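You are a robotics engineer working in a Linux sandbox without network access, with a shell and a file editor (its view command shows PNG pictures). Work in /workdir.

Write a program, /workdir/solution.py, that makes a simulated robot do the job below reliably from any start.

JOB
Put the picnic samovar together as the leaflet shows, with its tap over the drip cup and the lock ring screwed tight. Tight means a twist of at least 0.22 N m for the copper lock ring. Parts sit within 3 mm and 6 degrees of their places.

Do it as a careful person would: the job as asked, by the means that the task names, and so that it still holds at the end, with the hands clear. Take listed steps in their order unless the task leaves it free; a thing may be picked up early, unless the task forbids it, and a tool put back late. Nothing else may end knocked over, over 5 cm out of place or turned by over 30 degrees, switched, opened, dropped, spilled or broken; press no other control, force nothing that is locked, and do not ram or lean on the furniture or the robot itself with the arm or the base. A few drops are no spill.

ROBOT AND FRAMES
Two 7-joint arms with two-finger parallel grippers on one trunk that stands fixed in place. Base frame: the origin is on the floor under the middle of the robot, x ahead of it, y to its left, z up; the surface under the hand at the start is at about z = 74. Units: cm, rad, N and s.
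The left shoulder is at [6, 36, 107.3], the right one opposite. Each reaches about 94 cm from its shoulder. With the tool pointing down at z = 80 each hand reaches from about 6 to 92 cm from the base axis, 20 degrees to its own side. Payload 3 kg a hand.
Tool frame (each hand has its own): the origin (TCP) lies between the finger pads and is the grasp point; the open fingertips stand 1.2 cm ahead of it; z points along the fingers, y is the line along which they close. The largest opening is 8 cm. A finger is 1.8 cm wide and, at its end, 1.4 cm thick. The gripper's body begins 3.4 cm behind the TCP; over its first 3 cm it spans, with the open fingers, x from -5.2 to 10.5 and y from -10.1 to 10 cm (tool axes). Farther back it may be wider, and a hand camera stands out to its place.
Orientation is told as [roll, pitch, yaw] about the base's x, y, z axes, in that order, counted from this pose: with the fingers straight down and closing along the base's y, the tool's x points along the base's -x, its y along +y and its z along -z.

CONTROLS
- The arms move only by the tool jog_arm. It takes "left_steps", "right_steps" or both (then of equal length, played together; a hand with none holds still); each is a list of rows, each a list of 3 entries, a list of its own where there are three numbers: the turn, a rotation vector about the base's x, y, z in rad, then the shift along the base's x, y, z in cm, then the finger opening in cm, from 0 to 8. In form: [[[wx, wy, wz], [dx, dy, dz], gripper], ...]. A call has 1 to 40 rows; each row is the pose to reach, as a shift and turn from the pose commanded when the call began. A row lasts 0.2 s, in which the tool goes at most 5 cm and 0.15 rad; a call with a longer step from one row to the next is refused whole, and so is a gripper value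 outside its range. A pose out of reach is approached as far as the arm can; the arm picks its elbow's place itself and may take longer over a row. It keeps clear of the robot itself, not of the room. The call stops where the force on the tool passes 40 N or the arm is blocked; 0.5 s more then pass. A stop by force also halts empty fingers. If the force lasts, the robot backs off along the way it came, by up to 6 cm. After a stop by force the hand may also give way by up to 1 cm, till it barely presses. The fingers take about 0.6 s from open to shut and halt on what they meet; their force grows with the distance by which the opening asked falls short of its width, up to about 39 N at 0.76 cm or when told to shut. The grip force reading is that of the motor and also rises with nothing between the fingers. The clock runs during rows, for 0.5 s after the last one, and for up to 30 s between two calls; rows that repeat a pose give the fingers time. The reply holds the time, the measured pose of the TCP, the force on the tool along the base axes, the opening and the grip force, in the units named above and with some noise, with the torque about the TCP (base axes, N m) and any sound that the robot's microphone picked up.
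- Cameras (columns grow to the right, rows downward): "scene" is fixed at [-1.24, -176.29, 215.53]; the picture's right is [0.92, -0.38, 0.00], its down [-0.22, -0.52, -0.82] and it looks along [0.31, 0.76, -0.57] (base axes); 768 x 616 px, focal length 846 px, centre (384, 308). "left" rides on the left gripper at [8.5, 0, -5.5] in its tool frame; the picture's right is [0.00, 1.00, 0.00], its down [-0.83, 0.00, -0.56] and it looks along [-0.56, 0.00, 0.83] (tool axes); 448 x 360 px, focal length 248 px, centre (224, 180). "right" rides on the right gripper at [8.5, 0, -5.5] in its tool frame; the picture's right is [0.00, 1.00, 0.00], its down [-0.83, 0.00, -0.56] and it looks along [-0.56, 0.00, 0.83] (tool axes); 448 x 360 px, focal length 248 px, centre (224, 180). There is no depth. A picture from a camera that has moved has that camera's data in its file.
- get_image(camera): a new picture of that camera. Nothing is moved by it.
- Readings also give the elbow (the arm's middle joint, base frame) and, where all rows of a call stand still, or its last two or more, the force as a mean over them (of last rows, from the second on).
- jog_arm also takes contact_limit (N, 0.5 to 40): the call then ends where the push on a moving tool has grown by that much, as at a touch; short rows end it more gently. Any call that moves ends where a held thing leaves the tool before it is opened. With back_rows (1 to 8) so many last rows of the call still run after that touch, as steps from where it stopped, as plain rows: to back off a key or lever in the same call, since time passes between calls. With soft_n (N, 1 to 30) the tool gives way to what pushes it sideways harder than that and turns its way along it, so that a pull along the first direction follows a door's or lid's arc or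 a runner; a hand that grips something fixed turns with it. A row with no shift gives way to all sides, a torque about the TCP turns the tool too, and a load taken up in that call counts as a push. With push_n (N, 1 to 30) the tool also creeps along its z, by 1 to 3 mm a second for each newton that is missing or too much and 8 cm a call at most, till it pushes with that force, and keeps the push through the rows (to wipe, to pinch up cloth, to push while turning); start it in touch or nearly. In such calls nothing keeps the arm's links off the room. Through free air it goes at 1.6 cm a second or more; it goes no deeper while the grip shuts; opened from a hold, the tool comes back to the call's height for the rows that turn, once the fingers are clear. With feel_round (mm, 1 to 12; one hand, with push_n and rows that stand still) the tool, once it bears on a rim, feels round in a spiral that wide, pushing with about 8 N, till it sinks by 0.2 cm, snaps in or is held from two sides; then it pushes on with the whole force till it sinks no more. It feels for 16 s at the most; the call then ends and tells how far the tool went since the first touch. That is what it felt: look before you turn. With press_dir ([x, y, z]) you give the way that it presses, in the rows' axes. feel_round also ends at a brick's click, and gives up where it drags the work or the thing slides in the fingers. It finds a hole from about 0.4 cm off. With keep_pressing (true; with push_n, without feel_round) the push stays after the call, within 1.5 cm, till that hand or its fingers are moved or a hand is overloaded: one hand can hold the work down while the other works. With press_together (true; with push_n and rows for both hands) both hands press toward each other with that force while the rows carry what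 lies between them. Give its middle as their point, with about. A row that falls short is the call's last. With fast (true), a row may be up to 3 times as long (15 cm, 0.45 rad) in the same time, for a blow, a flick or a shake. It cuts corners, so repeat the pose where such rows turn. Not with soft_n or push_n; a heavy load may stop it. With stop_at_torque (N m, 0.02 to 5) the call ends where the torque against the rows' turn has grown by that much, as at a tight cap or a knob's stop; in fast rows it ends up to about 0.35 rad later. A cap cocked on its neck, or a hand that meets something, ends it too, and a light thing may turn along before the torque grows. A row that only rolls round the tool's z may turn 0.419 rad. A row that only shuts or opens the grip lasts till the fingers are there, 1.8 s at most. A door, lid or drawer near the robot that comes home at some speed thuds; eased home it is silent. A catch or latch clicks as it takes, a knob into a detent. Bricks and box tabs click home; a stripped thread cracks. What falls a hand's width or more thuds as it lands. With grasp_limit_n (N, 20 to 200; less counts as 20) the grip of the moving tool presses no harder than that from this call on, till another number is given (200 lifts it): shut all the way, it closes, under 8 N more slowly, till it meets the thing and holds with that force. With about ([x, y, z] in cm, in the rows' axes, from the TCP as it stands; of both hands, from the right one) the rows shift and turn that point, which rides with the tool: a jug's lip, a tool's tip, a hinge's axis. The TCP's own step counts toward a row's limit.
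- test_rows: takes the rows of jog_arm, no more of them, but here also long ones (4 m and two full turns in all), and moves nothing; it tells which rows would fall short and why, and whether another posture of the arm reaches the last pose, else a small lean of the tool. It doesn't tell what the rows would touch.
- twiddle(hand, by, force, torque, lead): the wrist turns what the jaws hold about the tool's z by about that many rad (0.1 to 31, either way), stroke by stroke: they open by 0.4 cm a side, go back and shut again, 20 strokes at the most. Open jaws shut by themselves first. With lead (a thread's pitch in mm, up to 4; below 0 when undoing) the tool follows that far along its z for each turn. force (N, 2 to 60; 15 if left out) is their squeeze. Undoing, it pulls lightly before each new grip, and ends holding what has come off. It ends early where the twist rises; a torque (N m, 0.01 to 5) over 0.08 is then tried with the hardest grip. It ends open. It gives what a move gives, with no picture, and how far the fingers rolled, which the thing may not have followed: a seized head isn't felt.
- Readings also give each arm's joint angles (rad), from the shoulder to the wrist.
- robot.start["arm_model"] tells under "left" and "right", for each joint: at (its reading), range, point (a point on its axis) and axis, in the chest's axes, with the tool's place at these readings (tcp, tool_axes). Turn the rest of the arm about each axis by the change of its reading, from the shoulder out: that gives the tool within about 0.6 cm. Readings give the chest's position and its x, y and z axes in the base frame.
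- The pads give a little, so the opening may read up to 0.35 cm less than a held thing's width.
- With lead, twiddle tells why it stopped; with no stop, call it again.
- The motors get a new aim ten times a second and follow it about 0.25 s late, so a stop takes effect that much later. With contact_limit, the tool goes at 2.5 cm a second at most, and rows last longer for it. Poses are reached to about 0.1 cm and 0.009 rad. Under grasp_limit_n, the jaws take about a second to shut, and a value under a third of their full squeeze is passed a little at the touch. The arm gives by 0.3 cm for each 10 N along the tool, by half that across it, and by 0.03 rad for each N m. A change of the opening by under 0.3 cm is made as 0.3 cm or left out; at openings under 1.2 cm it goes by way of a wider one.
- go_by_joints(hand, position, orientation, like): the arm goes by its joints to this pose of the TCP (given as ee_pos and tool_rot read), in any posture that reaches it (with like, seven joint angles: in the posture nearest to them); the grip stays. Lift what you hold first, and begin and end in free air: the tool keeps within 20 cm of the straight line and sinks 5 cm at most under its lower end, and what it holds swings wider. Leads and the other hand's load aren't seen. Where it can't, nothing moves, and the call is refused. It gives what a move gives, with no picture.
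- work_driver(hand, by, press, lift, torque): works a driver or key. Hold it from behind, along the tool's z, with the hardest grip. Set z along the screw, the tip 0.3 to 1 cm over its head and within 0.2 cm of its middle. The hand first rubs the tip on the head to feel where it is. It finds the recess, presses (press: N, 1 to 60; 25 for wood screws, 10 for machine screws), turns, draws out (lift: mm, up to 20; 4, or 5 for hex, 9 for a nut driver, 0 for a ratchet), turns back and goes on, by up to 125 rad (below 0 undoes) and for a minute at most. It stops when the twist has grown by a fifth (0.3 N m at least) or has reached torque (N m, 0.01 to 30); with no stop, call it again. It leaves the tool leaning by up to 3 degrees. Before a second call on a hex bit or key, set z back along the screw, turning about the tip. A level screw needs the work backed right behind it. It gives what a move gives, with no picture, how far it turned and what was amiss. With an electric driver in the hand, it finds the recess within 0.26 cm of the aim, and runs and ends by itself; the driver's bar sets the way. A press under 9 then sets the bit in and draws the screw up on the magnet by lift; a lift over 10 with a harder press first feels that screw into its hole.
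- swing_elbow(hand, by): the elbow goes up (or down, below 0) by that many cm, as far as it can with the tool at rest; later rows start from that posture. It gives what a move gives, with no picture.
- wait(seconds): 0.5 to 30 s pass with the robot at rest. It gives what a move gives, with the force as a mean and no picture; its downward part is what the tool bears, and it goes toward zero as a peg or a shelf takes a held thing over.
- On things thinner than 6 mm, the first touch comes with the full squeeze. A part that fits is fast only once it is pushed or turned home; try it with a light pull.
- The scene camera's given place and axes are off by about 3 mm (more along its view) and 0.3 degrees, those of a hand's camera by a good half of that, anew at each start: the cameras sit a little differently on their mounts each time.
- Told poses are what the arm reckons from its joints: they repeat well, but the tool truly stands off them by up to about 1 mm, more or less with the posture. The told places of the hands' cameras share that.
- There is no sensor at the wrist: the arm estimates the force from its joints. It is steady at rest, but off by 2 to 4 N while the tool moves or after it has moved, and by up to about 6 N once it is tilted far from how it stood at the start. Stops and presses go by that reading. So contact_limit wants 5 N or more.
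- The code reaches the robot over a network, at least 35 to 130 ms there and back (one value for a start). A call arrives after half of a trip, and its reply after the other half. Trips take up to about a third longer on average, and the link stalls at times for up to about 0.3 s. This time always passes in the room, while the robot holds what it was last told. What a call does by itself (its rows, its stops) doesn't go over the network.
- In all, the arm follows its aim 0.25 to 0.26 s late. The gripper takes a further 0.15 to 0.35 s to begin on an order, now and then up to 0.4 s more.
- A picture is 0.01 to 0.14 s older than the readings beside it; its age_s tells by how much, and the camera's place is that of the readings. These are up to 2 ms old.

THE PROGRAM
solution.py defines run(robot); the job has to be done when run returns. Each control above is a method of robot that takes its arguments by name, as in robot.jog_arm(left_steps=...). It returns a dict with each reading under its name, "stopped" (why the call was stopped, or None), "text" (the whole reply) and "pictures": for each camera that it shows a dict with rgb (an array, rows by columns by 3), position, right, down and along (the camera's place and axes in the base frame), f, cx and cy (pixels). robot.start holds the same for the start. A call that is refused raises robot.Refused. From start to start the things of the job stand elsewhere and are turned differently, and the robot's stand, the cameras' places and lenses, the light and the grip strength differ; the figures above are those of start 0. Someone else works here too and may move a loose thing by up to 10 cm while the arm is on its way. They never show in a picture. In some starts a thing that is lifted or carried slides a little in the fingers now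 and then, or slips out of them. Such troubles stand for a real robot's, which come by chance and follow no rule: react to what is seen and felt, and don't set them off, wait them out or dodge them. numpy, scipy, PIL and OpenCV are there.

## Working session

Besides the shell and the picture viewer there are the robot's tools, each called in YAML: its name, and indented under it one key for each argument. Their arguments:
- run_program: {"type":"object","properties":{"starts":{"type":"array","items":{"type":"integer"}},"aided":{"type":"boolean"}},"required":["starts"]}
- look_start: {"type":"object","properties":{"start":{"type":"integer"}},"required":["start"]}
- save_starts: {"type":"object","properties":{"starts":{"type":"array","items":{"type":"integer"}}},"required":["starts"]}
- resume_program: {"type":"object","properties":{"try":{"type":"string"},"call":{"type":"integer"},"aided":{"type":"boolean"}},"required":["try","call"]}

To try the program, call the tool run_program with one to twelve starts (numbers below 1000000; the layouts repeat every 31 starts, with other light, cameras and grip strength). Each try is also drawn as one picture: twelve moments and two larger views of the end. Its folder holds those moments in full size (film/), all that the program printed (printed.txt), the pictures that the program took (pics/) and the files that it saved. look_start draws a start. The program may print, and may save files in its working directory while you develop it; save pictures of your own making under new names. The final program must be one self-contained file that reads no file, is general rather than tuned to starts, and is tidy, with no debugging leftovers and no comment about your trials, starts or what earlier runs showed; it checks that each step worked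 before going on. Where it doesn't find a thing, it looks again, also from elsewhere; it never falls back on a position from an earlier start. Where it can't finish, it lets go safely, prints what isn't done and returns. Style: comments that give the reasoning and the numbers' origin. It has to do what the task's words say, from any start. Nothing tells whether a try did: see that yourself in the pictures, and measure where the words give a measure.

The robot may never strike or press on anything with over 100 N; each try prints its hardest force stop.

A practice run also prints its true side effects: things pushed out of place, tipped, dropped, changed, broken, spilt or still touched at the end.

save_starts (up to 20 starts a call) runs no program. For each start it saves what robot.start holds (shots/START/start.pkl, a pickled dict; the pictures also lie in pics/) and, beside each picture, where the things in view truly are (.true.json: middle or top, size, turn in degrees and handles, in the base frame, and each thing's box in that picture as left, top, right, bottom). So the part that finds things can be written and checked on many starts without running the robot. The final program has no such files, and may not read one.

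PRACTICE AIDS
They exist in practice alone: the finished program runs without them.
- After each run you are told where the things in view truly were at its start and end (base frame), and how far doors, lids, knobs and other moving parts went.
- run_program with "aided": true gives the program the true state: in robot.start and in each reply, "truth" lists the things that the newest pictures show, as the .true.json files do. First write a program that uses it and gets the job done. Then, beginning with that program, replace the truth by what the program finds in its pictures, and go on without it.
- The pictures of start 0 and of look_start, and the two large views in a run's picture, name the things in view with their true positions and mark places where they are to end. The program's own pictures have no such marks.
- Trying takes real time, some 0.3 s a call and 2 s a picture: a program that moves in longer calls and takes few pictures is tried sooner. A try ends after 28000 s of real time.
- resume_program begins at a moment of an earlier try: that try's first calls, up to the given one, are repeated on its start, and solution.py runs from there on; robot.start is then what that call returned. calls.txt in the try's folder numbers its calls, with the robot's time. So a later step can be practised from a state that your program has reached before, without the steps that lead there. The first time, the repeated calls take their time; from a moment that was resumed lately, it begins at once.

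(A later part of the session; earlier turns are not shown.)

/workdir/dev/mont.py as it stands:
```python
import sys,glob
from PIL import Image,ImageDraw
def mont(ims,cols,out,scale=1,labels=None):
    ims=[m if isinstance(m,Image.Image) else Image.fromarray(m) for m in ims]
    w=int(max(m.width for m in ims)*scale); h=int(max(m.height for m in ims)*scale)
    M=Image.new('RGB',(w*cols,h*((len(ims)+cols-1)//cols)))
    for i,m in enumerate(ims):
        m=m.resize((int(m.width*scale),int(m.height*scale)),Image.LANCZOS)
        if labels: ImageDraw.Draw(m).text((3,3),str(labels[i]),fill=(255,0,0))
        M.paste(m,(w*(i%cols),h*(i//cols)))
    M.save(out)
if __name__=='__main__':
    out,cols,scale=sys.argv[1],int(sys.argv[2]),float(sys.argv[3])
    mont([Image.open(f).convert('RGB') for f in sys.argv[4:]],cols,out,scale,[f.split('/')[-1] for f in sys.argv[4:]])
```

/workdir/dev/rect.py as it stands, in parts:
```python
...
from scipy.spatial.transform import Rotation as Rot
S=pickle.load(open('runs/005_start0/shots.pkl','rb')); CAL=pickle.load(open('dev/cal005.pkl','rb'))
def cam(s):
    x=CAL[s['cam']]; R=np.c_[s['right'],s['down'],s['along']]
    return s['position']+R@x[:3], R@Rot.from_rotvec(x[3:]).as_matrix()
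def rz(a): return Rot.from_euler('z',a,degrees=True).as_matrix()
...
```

View /workdir/dev/a.png

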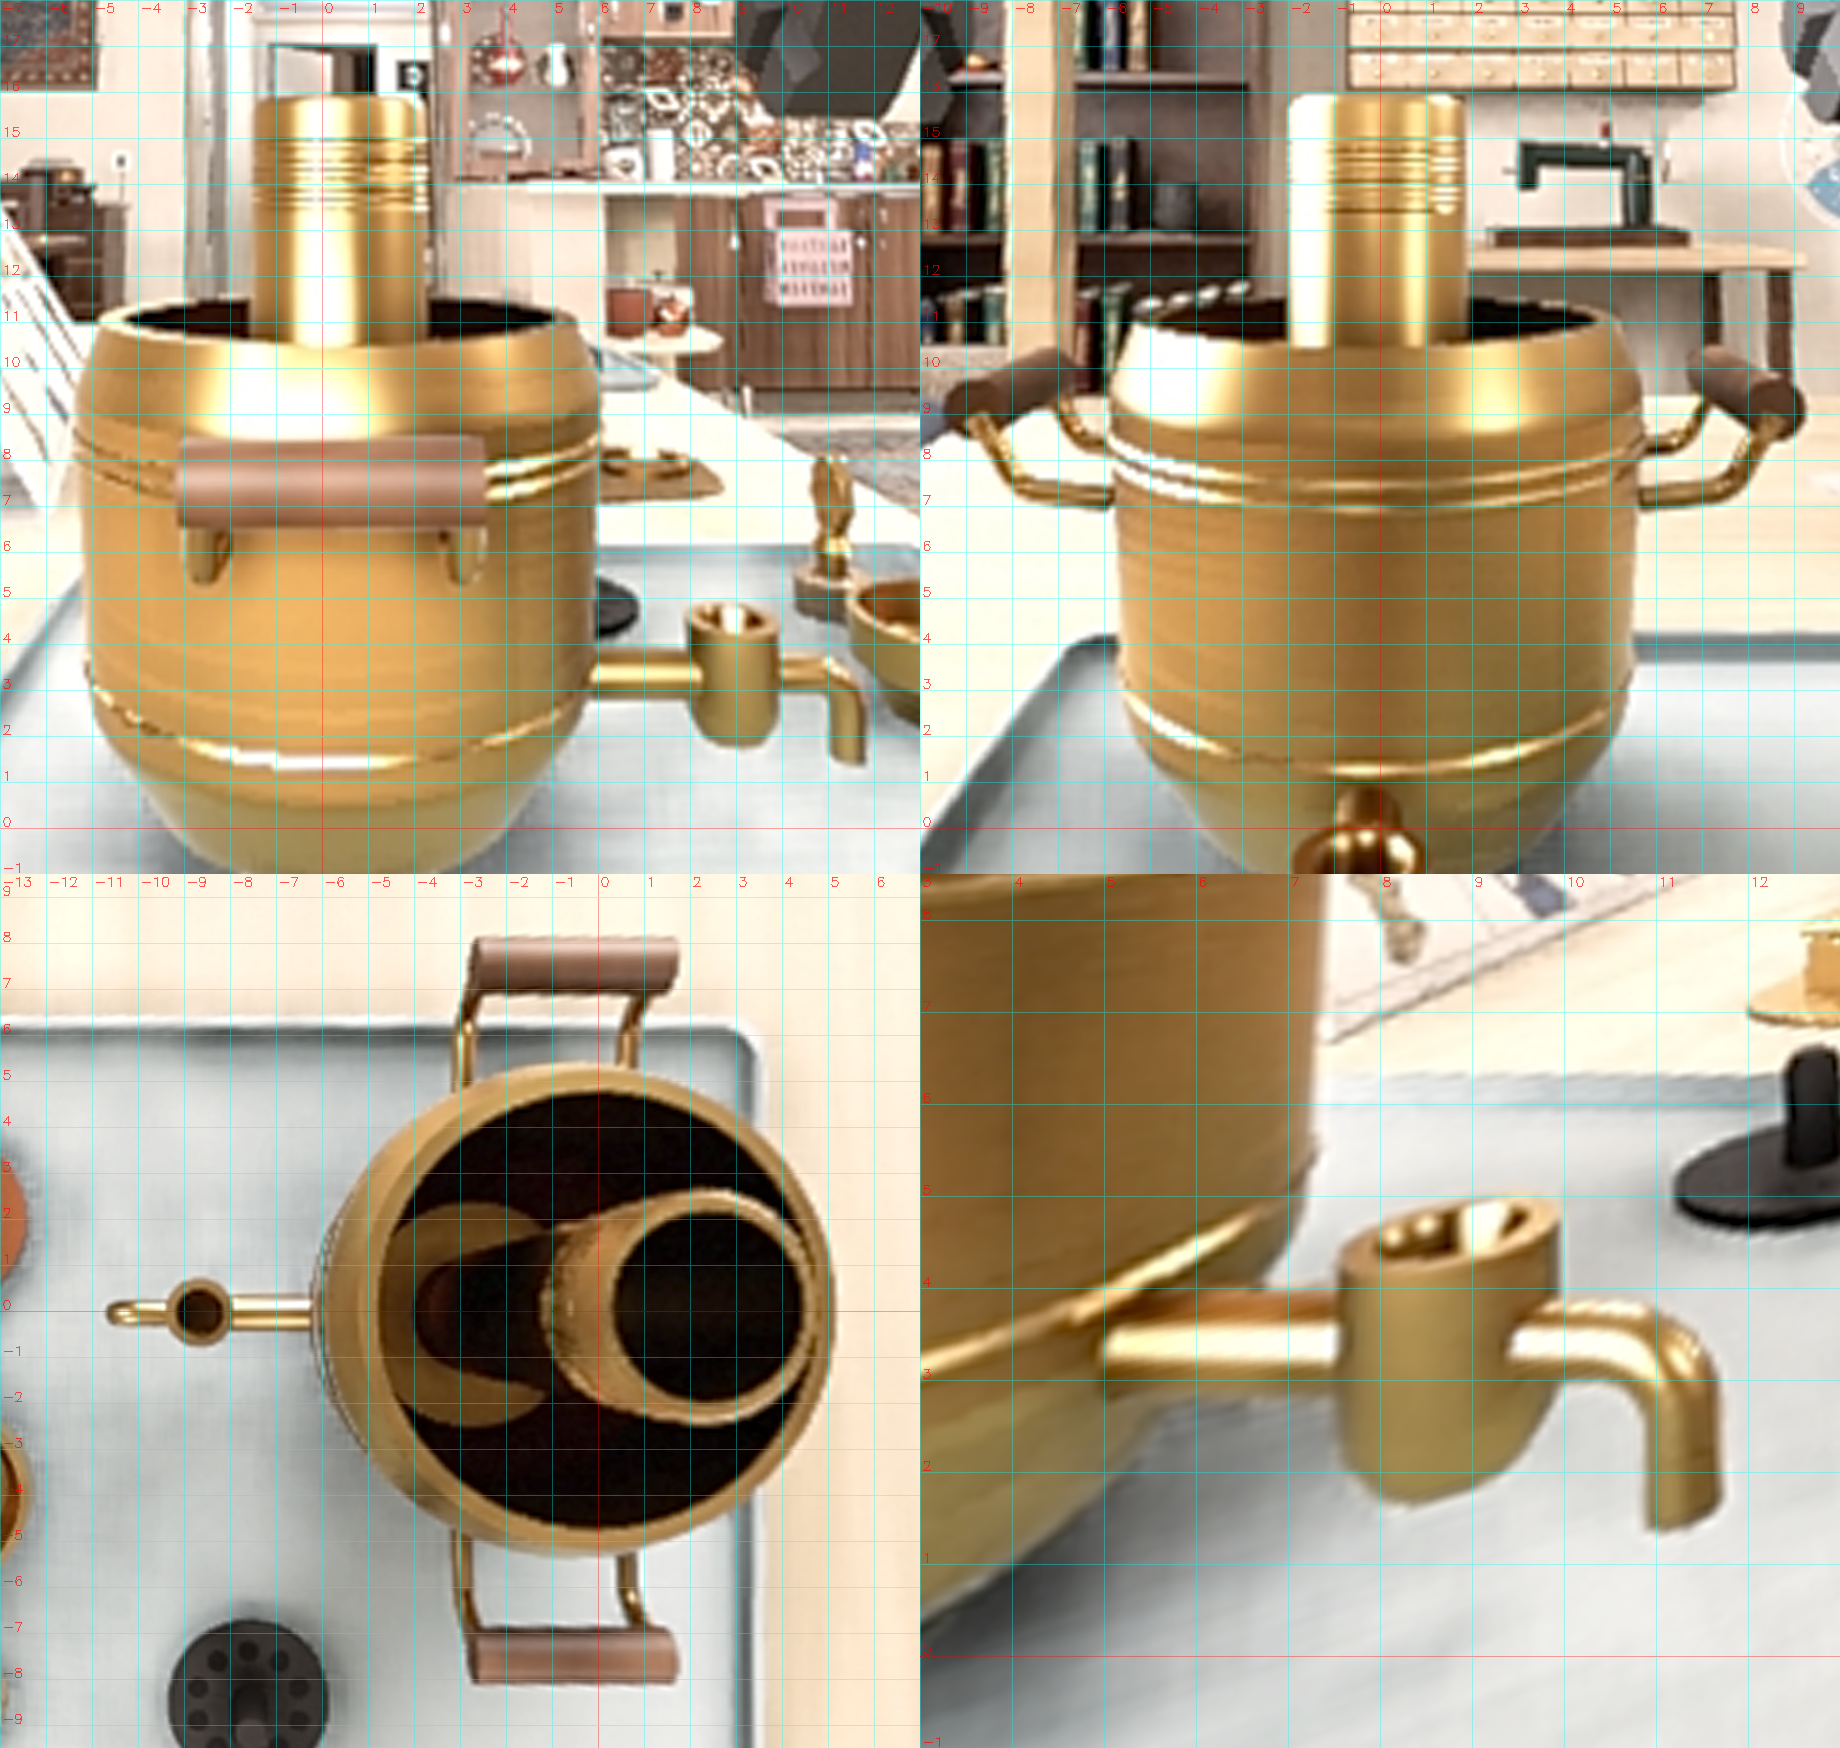

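View /workdir/dev/b.png

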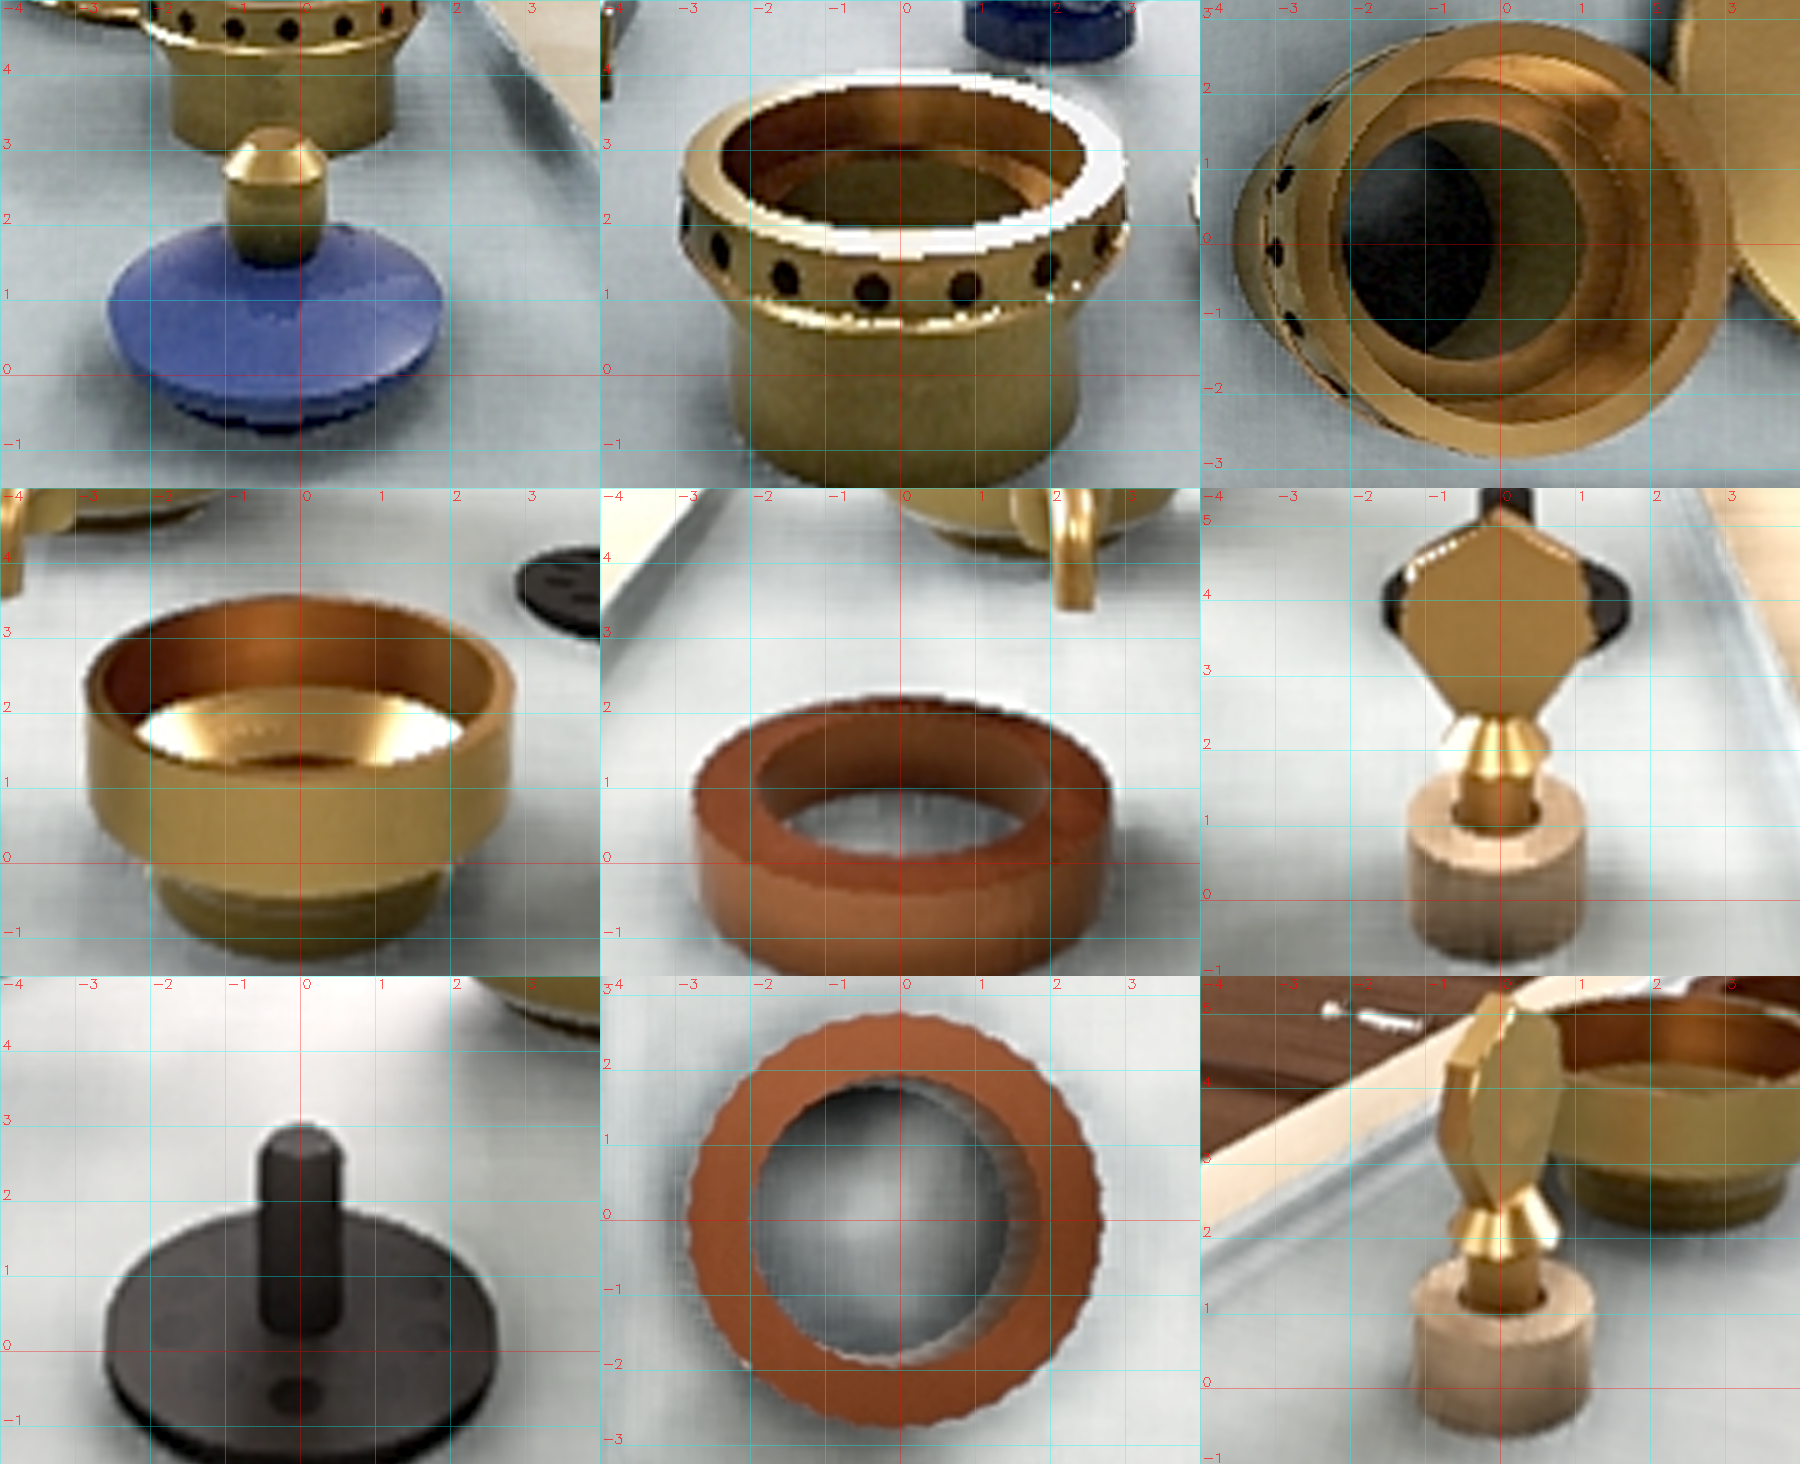

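View /workdir/dev/c.png

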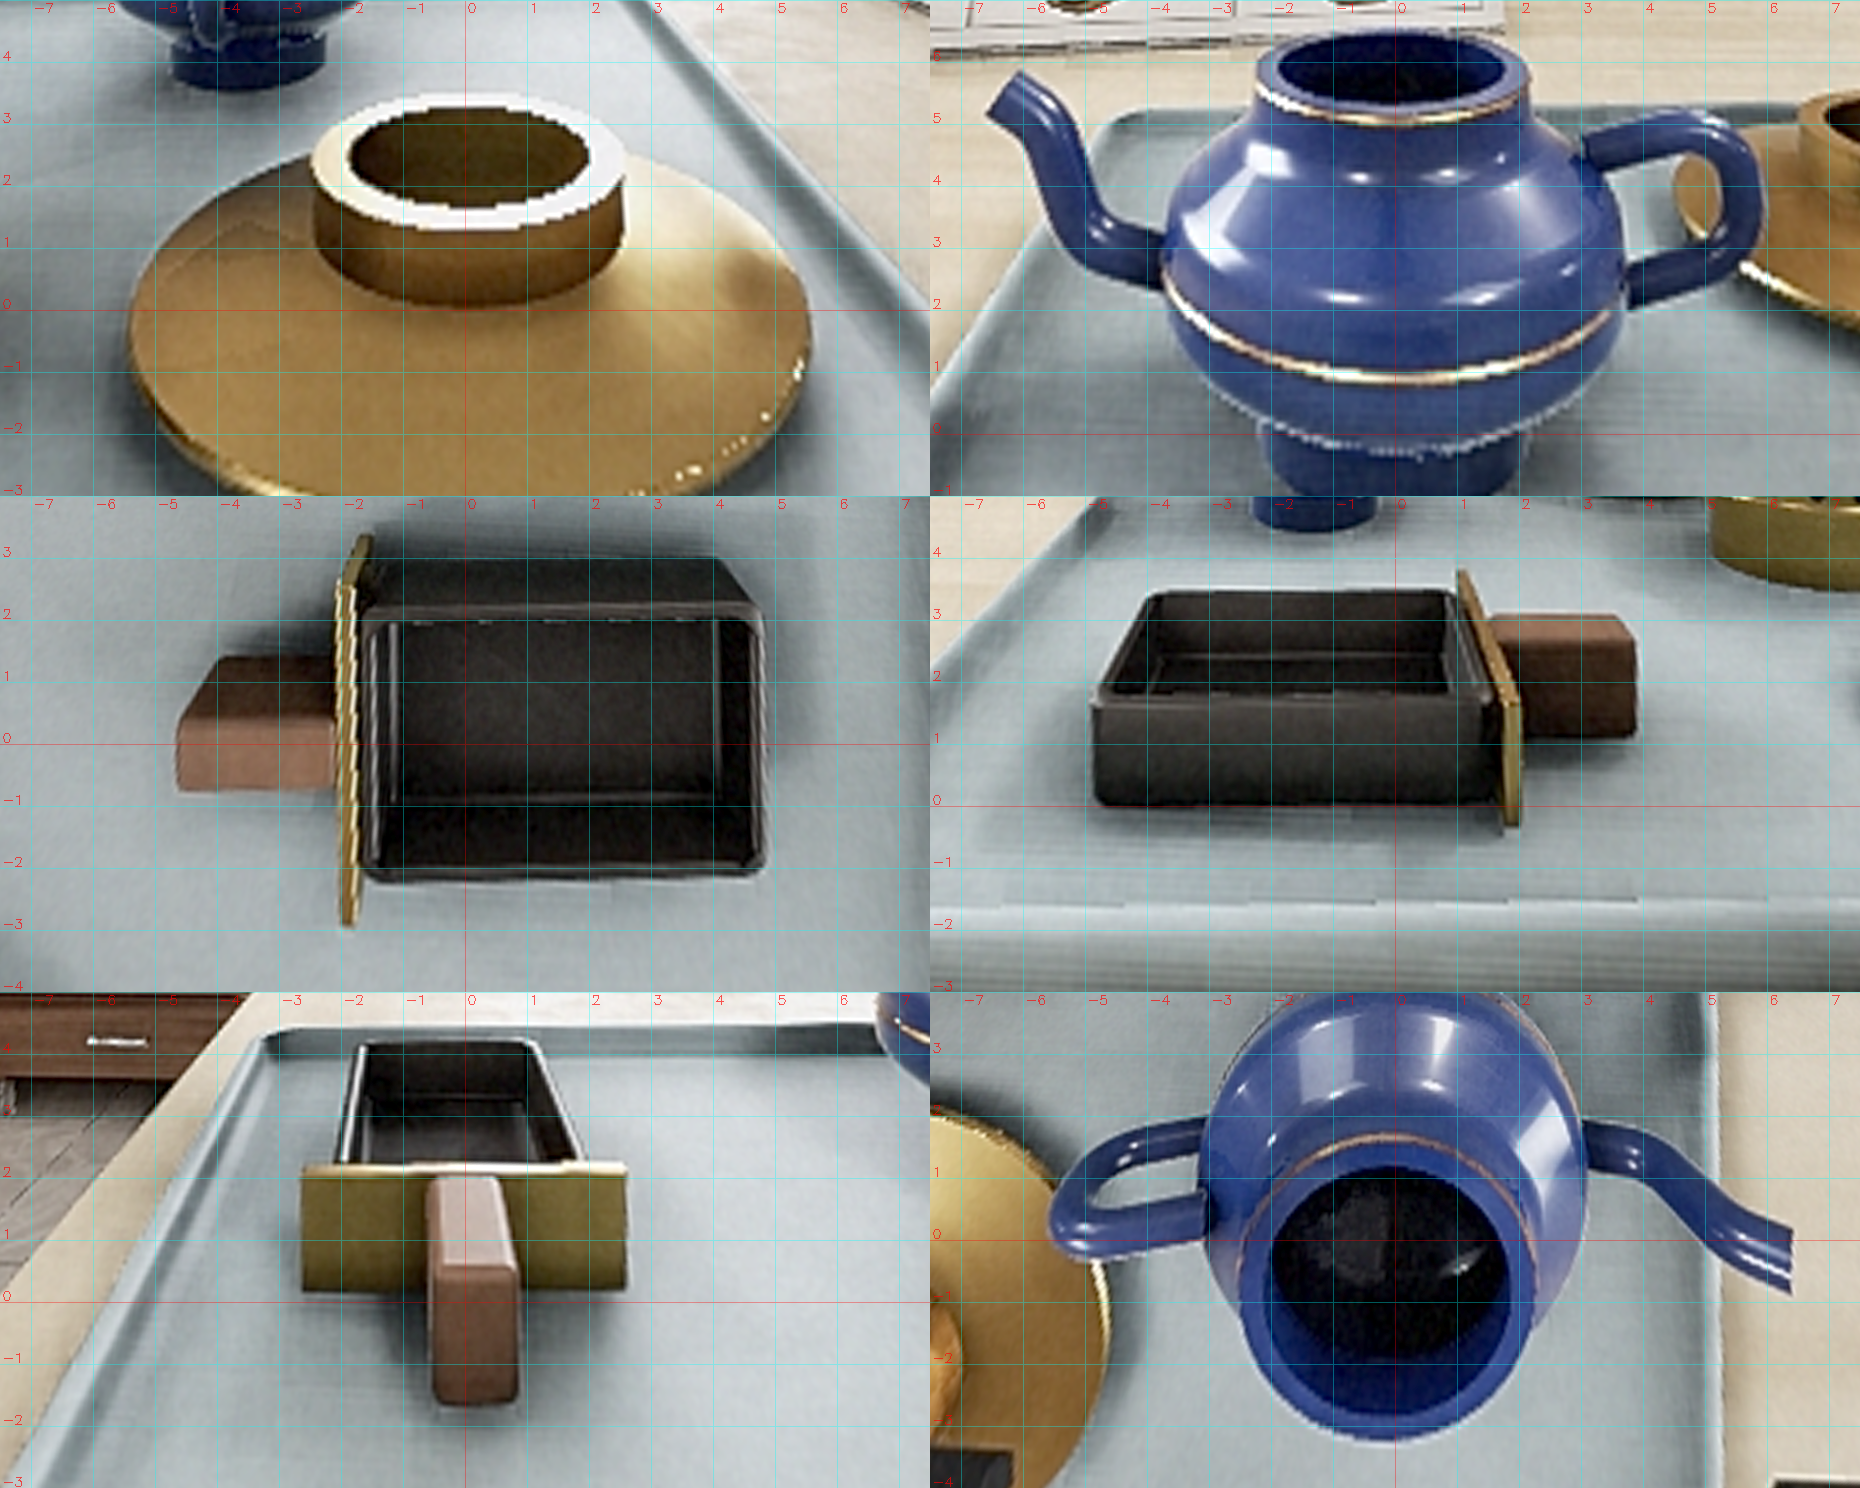

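```bash
cd /workdir; mkdir -p src; cat > src/a_head.py <<'E'
"""Assembles the picnic samovar (draft header)."""
import itertools

import cv2
import numpy as np
from scipy.spatial.transform import Rotation

E
cat > src/b_geom.py <<'E'
# ---------------------------------------------------------------- frames

UP = np.array([0.0, 0.0, 1.0])
TOOL_DOWN = np.diag([-1.0, 1.0, -1.0])  # tool axes at roll = pitch = yaw = 0


def frame(at=(0, 0, 0), axes=np.eye(3)):
    """A pose as a 4 x 4 matrix."""
    pose = np.eye(4)
    pose[:3, :3], pose[:3, 3] = axes, at
    return pose


def turn(vector):
    return Rotation.from_rotvec(vector).as_matrix()


def turn_vector(axes):
    return Rotation.from_matrix(axes).as_rotvec()


def upright(x, y, z, heading=0.0):
    return frame((x, y, z), turn(UP * heading))


def shifted(pose, by):
    """The pose moved along the base axes."""
    return frame(pose[:3, 3] + by, pose[:3, :3])


def carry(pose, points):
    return np.asarray(points, float) @ pose[:3, :3].T + pose[:3, 3]


def inverse(pose):
    return frame(-pose[:3, 3] @ pose[:3, :3], pose[:3, :3].T)


def heading_of(pose):
    return np.arctan2(pose[1, 0] - pose[0, 1], pose[0, 0] + pose[1, 1])


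def tilt_of(pose):
    return np.arccos(np.clip(pose[2, 2], -1, 1))


def wrap(angle):
    return (angle + np.pi) % (2 * np.pi) - np.pi


def unit(vectors):
    return vectors / np.maximum(np.linalg.norm(vectors, axis=-1, keepdims=True), 1e-9)


# ---------------------------------------------------------------- solids

class Solid:
    """A flat outline, spun round z (as radius, height) or, with span, pulled along z.

    It tells the distance to its surface, for clearances and for what hides what, and the
    edges that it shows to a camera.
    """
    CELL = 0.025    # cm a cell of the distance table, a tenth of the thinnest wall
    BORDER = 1.0    # cm of table round the outline
    SPACING = 0.25  # cm between edge points, some four pixels in a close view
    CREASE = 0.5    # rad: a flatter corner shows as an edge only in profile

    def __init__(self, outline, span=None, pose=np.eye(4), colour=None):
        corners = np.array(outline, float)
        ahead = np.roll(corners, -1, 0)
        if (corners[:, 0] * ahead[:, 1] - corners[:, 1] * ahead[:, 0]).sum() < 0:
            corners = corners[::-1]
        self.corners, self.span, self.pose, self.colour = corners, span, pose, colour
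        self.sides = np.roll(corners, -1, 0) - corners
        self.normals = unit(self.sides[:, ::-1] * [1, -1])
        self.sharp = (self.normals * np.roll(self.normals, 1, 0)).sum(1) < np.cos(self.CREASE)
        low, high = corners.min(0), corners.max(0)
        if span is None:
            self.box = np.array([[-high[0], -high[0], low[1]], [high[0], high[0], high[1]]])
        else:
            self.box = np.array([[*low, span[0]], [*high, span[1]]])
        self.origin = low - self.BORDER
        self.table = None

    def _make_table(self):
        size = np.ceil((self.corners.max(0) + self.BORDER - self.origin) / self.CELL).astype(int)
        outlines = [self.corners]
        if self.span is None:  # with its mirror image, so that the axis is no surface
            outlines.append(self.corners * [-1, 1])
        inside = np.zeros(size[::-1], np.uint8)
        for outline in outlines:
            cv2.fillPoly(inside, [np.int32((outline - self.origin) / self.CELL * 16)], 1, shift=4)
        self.table = self.CELL * (cv2.distanceTransform(1 - inside, cv2.DIST_L2, 5)
                                  - cv2.distanceTransform(inside, cv2.DIST_L2, 5)).T

    def _distance(self, local):
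        if self.table is None:
            self._make_table()
        x, y, z = local[..., 0], local[..., 1], local[..., 2]
        a, b = (np.hypot(x, y), z) if self.span is None else (x, y)
        a, b = (a - self.origin[0]) / self.CELL + 0.5, (b - self.origin[1]) / self.CELL + 0.5
        i, j = np.clip(a, 0, self.table.shape[0] - 1), np.clip(b, 0, self.table.shape[1] - 1)
        gap = self.table[i.astype(int), j.astype(int)] + 0.7 * self.CELL * np.hypot(a - i, b - j)
        if self.span is not None:
            gap = np.maximum(gap, np.maximum(self.span[0] - z, z - self.span[1]))
        return gap

    def distance(self, points):
        """Signed distance of points in the part's frame, below zero inside."""
        return self._distance(carry(inverse(self.pose), points))

    def hides(self, points, eye):
        """Which of the points lie behind this solid, seen from the eye."""
        back = inverse(self.pose)
        start, eye = carry(back, points), carry(back, eye)
        way = unit(eye - start) + 1e-9
        limits = (self.box[:, None] - start) / way
        # The first 0.1 cm are skipped, as an edge point lies on its own solid.
        enter = np.maximum(limits.min(0).max(1), 0.1)
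        leave = np.minimum(limits.max(0).min(1), np.linalg.norm(eye - start, axis=1))
        hidden = np.zeros(len(start), bool)
        hit = np.flatnonzero(leave > enter)
        if len(hit):
            length = (leave - enter)[hit]
            steps = enter[hit, None] + length[:, None] * np.linspace(0, 1, int(length.max() / 0.15) + 3)
            along = start[hit, None] + steps[..., None] * way[hit, None]
            hidden[hit] = self._distance(along).min(1) < -0.05
        return hidden

    def _line(self, a, b, profile):
        count = max(1, int(round(np.linalg.norm(b - a) / self.SPACING)))
        points = a + (np.arange(count)[:, None] + 0.5) / count * (b - a)
        return points, np.tile(unit(b - a), (count, 1)), np.full(count, profile)

    def _spun_edges(self, eye):
        reach, bearing = max(np.hypot(*eye[:2]), 1e-6), np.arctan2(eye[1], eye[0])
        for k, (r, z) in enumerate(self.corners):
            if r > 0:
                count = max(12, int(2 * np.pi * r / self.SPACING))
                angle = np.arange(count) * 2 * np.pi / count
                out = reach * np.cos(angle - bearing) - r
                one, two = (n[0] * out + n[1] * (eye[2] - z) > 0 for n in self.normals[[k - 1, k]])
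                keep = (one != two) | (one & self.sharp[k])
                c, s = np.cos(angle[keep]), np.sin(angle[keep])
                yield np.c_[r * c, r * s, z + 0 * c], np.c_[-s, c, 0 * c], (one != two)[keep]
            # A cone's flank shows its profile where the line of sight grazes it.
            (nr, nz), (r2, z2) = self.normals[k], self.corners[k] + self.sides[k]
            if nr > 0.05 and abs(graze := (r - nz * (eye[2] - z) / nr) / reach) < 1:
                for angle in bearing + np.arccos(graze) * np.array([-1, 1]):
                    c, s = np.cos(angle), np.sin(angle)
                    yield self._line(np.array([r * c, r * s, z]), np.array([r2 * c, r2 * s, z2]), True)

    def _pulled_edges(self, eye):
        front = ((eye[:2] - self.corners) * self.normals).sum(1) > 0
        ends = (self.span[0], eye[2] < self.span[0]), (self.span[1], eye[2] > self.span[1])
        for k, corner in enumerate(self.corners):
            for z, seen in ends:
                if seen or front[k]:
                    yield self._line(np.r_[corner, z], np.r_[corner + self.sides[k], z], seen != front[k])
            if front[k] != front[k - 1] or (front[k] and self.sharp[k]):
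                yield self._line(np.r_[corner, self.span[0]], np.r_[corner, self.span[1]], front[k] != front[k - 1])

    def edges(self, eye):
        """Points, directions and in-profile flags of the edges that face the eye."""
        eye = carry(inverse(self.pose), eye)
        pieces = list(self._spun_edges(eye) if self.span is None else self._pulled_edges(eye))
        if not pieces:
            return np.zeros((0, 3)), np.zeros((0, 3)), np.zeros(0, bool)
        points, ways, profile = (np.concatenate(column) for column in zip(*pieces))
        return carry(self.pose, points), ways @ self.pose[:3, :3].T, profile

    def skin(self, spacing):
        """Points spread over the surface, with their outward normals."""
        points, normals = [], []
        for corner, side, normal in zip(self.corners, self.sides, self.normals):
            count = int(np.linalg.norm(side) / spacing) + 1
            for a, b in corner + np.arange(count)[:, None] / count * side:
                if self.span is None:
                    angle = np.linspace(0, 2 * np.pi, int(2 * np.pi * a / spacing) + 1, endpoint=False)
                    c, s = np.cos(angle), np.sin(angle)
                    points.append(np.c_[a * c, a * s, b + 0 * c])
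                    normals.append(np.c_[normal[0] * c, normal[0] * s, normal[1] + 0 * c])
                else:
                    z = np.linspace(*self.span, int((self.span[1] - self.span[0]) / spacing) + 2)
                    points.append(np.c_[a + 0 * z, b + 0 * z, z])
                    normals.append(np.tile([*normal, 0], (len(z), 1)))
        if self.span is not None:
            grid = np.array(list(itertools.product(
                *(np.arange(low + spacing / 2, high, spacing) for low, high in self.box.T[:2])))).reshape(-1, 2)
            for z, side in zip(self.span, (-1, 1)):
                face = np.c_[grid, np.full(len(grid), z)]
                points.append(face[self._distance(face) <= 1e-6])
                normals.append(np.tile(UP * side, (len(points[-1]), 1)))
        return carry(self.pose, np.concatenate(points)), np.concatenate(normals) @ self.pose[:3, :3].T


def spun(outline, colour, x=0.0):
    return Solid(outline, pose=frame((x, 0, 0)), colour=colour)


def block(x, y, z, colour=None):
    return Solid([(x[0], y[0]), (x[1], y[0]), (x[1], y[1]), (x[0], y[1])], z, colour=colour)


def slab(outline, x, colour=None):
    """An outline in (y, z), pulled along x."""
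    return Solid(outline, x, frame(axes=np.roll(np.eye(3), 1, 0)), colour)


def tube(path, radius, colour):
    """Round rods from point to point."""
    rods = []
    for a, b in zip(np.array(path[:-1], float), np.array(path[1:], float)):
        length = np.linalg.norm(b - a)
        axes = Rotation.align_vectors([b - a], [UP])[0].as_matrix()
        rods.append(Solid([(0, 0), (radius, 0), (radius, length), (0, length)], pose=frame(a, axes), colour=colour))
    return rods


def mirrored(half):
    """An outline from its half with y >= 0."""
    return half + [(x, -y) for x, y in half[::-1] if y > 0]


class Shape:
    """A rigid thing made of solids."""

    def __init__(self, *solids):
        self.solids = solids
        ends = np.concatenate([carry(s.pose, list(itertools.product(*s.box.T))) for s in solids])
        self.middle = (ends.min(0) + ends.max(0)) / 2
        self.radius = np.linalg.norm(ends - self.middle, axis=1).max()
        self._skin = None

    def distance(self, points):
        return np.min([solid.distance(points) for solid in self.solids], 0)

    def hides(self, points, eye):
        hidden = np.zeros(len(points), bool)
        for solid in self.solids:
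            hidden[~hidden] = solid.hides(points[~hidden], eye)
        return hidden

    def edges(self, eye):
        points, ways, profile = (np.concatenate(c) for c in zip(*(s.edges(eye) for s in self.solids)))
        seen = ~self.hides(points, eye)
        return points[seen], ways[seen], profile[seen]

    def skin(self):
        """Surface points about 0.5 cm apart, their normals and their colours."""
        if self._skin is None:
            skins = [solid.skin(0.5) for solid in self.solids]
            colours = [s.colour for s, (points, _) in zip(self.solids, skins) for _ in points]
            self._skin = (*(np.concatenate(column) for column in zip(*skins)), np.array(colours))
        return self._skin


E
cat > src/c_parts.py <<'E'
# ---------------------------------------------------------------- the parts

BRASS, COPPER, IRON, CHINA, WOOD = range(5)

SHAPES = {
    "foot": Shape(
        Solid(mirrored([(6.2, 3.9), (6.0, 4.9), (5.45, 5.75), (4.6, 6.3), (3.6, 6.5), (-3.8, 6.5), (-12.3, 4.5),
                        (-13.35, 4.0), (-14.05, 3.1), (-14.3, 2.0)]), (0, 0.3), colour=BRASS),
        spun([(2.2, 0.3), (2.55, 0.3), (2.55, 0.7), (2.2, 0.7)], BRASS, x=-10.8),
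        block((-4.0, -2.4), (-3.8, 3.8), (0.3, 2.3), BRASS),
        block((2.4, 4.0), (-3.8, 3.8), (0.3, 2.3), BRASS),
        block((-4.1, 4.1), (-3.9, 3.9), (2.3, 2.7), BRASS),
        spun([(0, 2.7), (3.2, 2.7), (2.2, 3.6), (3.2, 4.6), (3.2, 6.0), (2.72, 6.0), (2.72, 4.6), (0, 4.6)], BRASS)),
    "cup": Shape(
        spun([(0, 0), (2.05, 0), (2.05, 0.5), (2.85, 1.3), (2.85, 2.6), (2.55, 2.6), (2.55, 1.3), (1.7, 0.45),
              (0, 0.45)], BRASS)),
    "drawer": Shape(
        block((-2.15, -1.9), (0, 6.6), (0, 1.7), IRON), block((1.9, 2.15), (0, 6.6), (0, 1.7), IRON),
        block((-2.15, 2.15), (6.35, 6.6), (0, 1.7), IRON), block((-2.15, 2.15), (0, 6.6), (0, 0.25), IRON),
        block((-2.7, 2.7), (-0.3, 0), (0.05, 2.0), BRASS), block((-0.6, 0.6), (-2.9, -0.3), (0.2, 1.8), WOOD)),
    "grate": Shape(
        spun([(0, 0), (2.6, 0), (2.6, 0.4), (0.55, 0.4), (0.55, 2.65), (0.4, 2.8), (0, 2.8)], IRON)),
    "tank": Shape(
        spun([(0, 0), (2.6, 0), (2.6, 0.8), (4.8, 2.6), (5.35, 3.8), (5.6, 7.0), (5.6, 9.4), (5.1, 11.0), (4.7, 11.0),
              (4.7, 4.0), (1.85, 3.0), (1.85, 15.8), (1.55, 15.8), (1.55, 3.0), (0, 3.0)], BRASS),
        spun([(0, 2.2), (0.95, 2.2), (0.95, 4.6), (0.68, 4.6), (0.58, 2.6), (0, 2.6)], BRASS, x=-8.6),
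        *tube([(-5.0, 0, 3.4), (-7.7, 0, 3.4)], 0.55, BRASS),
        *tube([(-9.5, 0, 3.4), (-10.5, 0, 3.4), (-11.0, 0, 2.9), (-11.0, 0, 1.5)], 0.37, BRASS),
        *(rod for y in (-1, 1) for rod in tube([(-2.4, 7.85 * y, 9.7), (2.4, 7.85 * y, 9.7)], 0.65, WOOD)),
        *(rod for y in (-1, 1) for x in (-2.1, 2.1)
          for rod in tube([(x, 5.2 * y, 7.9), (x, 6.9 * y, 8.1), (x, 7.7 * y, 9.3)], 0.25, BRASS))),
    "key": Shape(
        spun([(0, 0), (0.5, 0), (0.5, 2.0), (0.75, 2.0), (0.5, 2.6), (0, 2.6)], BRASS),
        slab([(0.45, 2.5), (1.3, 3.6), (1.1, 4.6), (0, 5.2), (-1.1, 4.6), (-1.3, 3.6), (-0.45, 2.5)], (-0.25, 0.25), BRASS)),
    "lid": Shape(
        spun([(1.95, 0), (4.6, 0), (4.6, 0.4), (5.2, 0.4), (5.2, 0.6), (2.5, 1.45), (2.5, 2.6), (1.95, 2.6)], BRASS)),
    "ring": Shape(
        spun([(1.95, 0), (2.77, 0), (2.77, 1.2), (1.95, 1.2)], COPPER)),
    "crown": Shape(
        spun([(1.95, 0), (2.35, 0), (2.35, 1.6), (2.85, 2.2), (2.9, 3.1), (2.4, 3.1), (2.15, 2.1), (1.7, 2.1),
              (1.7, 1.6), (1.95, 1.6)], BRASS)),
    "pot": Shape(
        spun([(0, 0), (2.05, 0), (2.05, 0.8), (3.3, 1.7), (3.7, 2.8), (3.35, 4.0), (2.2, 5.2), (2.2, 5.9), (1.8, 5.9),
              (1.8, 2.0), (0, 2.0)], CHINA),
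        *tube([(0, 3.5, 2.8), (0, 4.8, 3.2), (0, 5.4, 4.7), (0, 6.2, 5.5)], 0.45, CHINA),
        *tube([(0, -3.1, 4.5), (0, -4.8, 4.85), (0, -5.6, 4.2), (0, -5.3, 2.9), (0, -3.6, 2.3)], 0.36, CHINA)),
    "cover": Shape(
        spun([(0, 0), (1.7, 0), (1.7, 0.6), (2.25, 0.6), (2.25, 0.85), (0.45, 1.5), (0, 1.5)], CHINA),
        spun([(0, 1.5), (0.45, 1.5), (0.66, 1.9), (0.66, 2.65), (0.35, 3.0), (0, 3.0)], BRASS)),
}
KEY_STAND = Shape(spun([(0.6, 0), (1.2, 0), (1.2, 1.2), (0.6, 1.2)], WOOD))


E
cat > dev/build.sh <<'E'
#!/bin/bash
cd /workdir; cat src/*.py > dev/core.py
E
chmod +x dev/build.sh; dev/build.sh
cat > dev/fitdims.py <<'E'
"""bundle adjustment of model dimensions on the exploration views (development only)"""
import sys,pickle,time; sys.path.append('dev')
from core import *
from mont import mont
np.set_printoptions(suppress=True,precision=3,linewidth=200)
S=pickle.load(open('runs/005_start0/shots.pkl','rb'))
try: CAL,POSE=pickle.load(open('dev/fit.pkl','rb'))
except Exception:
    CAL=pickle.load(open('dev/cal005.pkl','rb'))
    d=np.radians
    def P(c,yaw,off,z): T=upright(c[0],c[1],z,d(yaw+90)); return T@frame(off)
    POSE=dict(foot=P((72.1,0),-93,(4.05,0,0),74),drawer=P((63.3,-31),-87,(0,-1.85,0),74.6),tank=P((77.9,32.2),-91,(2.85,0,0),74.6),grate=P((73.6,19.8),-91,(0,0,0),74.6),
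      lid=P((82.3,-40.5),-87,(0,0,0),74.6),key=P((64.6,20),-91,(0,0,0),74.6),cup=P((64.2,27),-91,(0,0,0),74.6),crown=P((72.4,-43),-87,(0,0,0),74.6),cover=P((63.9,-43),-87,(0,0,0),74.6),
      pot=P((76.1,-28.6),-87,(0,-0.3,0),74.6),ring=P((64.1,35.5),-91,(0,0,0),74.6))
def camT(s):
    x=CAL[s['cam']]; return frame(s['position'],np.c_[s['right'],s['down'],s['along']])@frame(x[:3],turn(x[3:6]))
def proj(T,X):
    c=carry(inverse(T),X); return c[:,:2]/c[:,2:]*248+[223.5,179.5],c[:,2]
def overlay(i,name,k=4,pad=12,size=None):
    s=S[i]; T=camT(s); eye=carry(inverse(POSE[name]),T[:3,3])
    p,w,pr=SHAPES[name].edges(eye); uv,_=proj(T,carry(POSE[name],p))
    lo=np.maximum(uv.min(0)-pad,0).astype(int); hi=np.minimum(uv.max(0)+pad,[448,360]).astype(int)
    if size: k=min(size[0]/(hi-lo)[0],size[1]/(hi-lo)[1])
    im=cv2.resize(s['rgb'][lo[1]:hi[1],lo[0]:hi[0]],None,fx=k,fy=k,interpolation=cv2.INTER_CUBIC); im=(255*(im/255.)**0.75).astype(np.uint8)
    for q,f in zip((uv-lo+0.5)*k-0.5,pr): cv2.circle(im,(int(round(q[0])),int(round(q[1]))),1,(255,0,0) if f else (0,255,0),-1)
    return im[::-1,::-1].copy()
if __name__=='__main__':
    L=eval(sys.argv[1]); t=time.time()
    mont([overlay(i,n,size=(480,400)) for i,n in L],4,'dev/a.png'); print(time.time()-t)
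E
python3 dev/fitdims.py "[(4,'foot'),(5,'foot'),(2,'foot'),(8,'drawer'),(59,'tank'),(56,'tank'),(55,'tank'),(60,'tank'),(44,'key'),(39,'cup'),(51,'grate'),(26,'lid'),(21,'crown'),(29,'pot'),(14,'cover'),(33,'ring')]"
```

```text
1.1748695373535156
```

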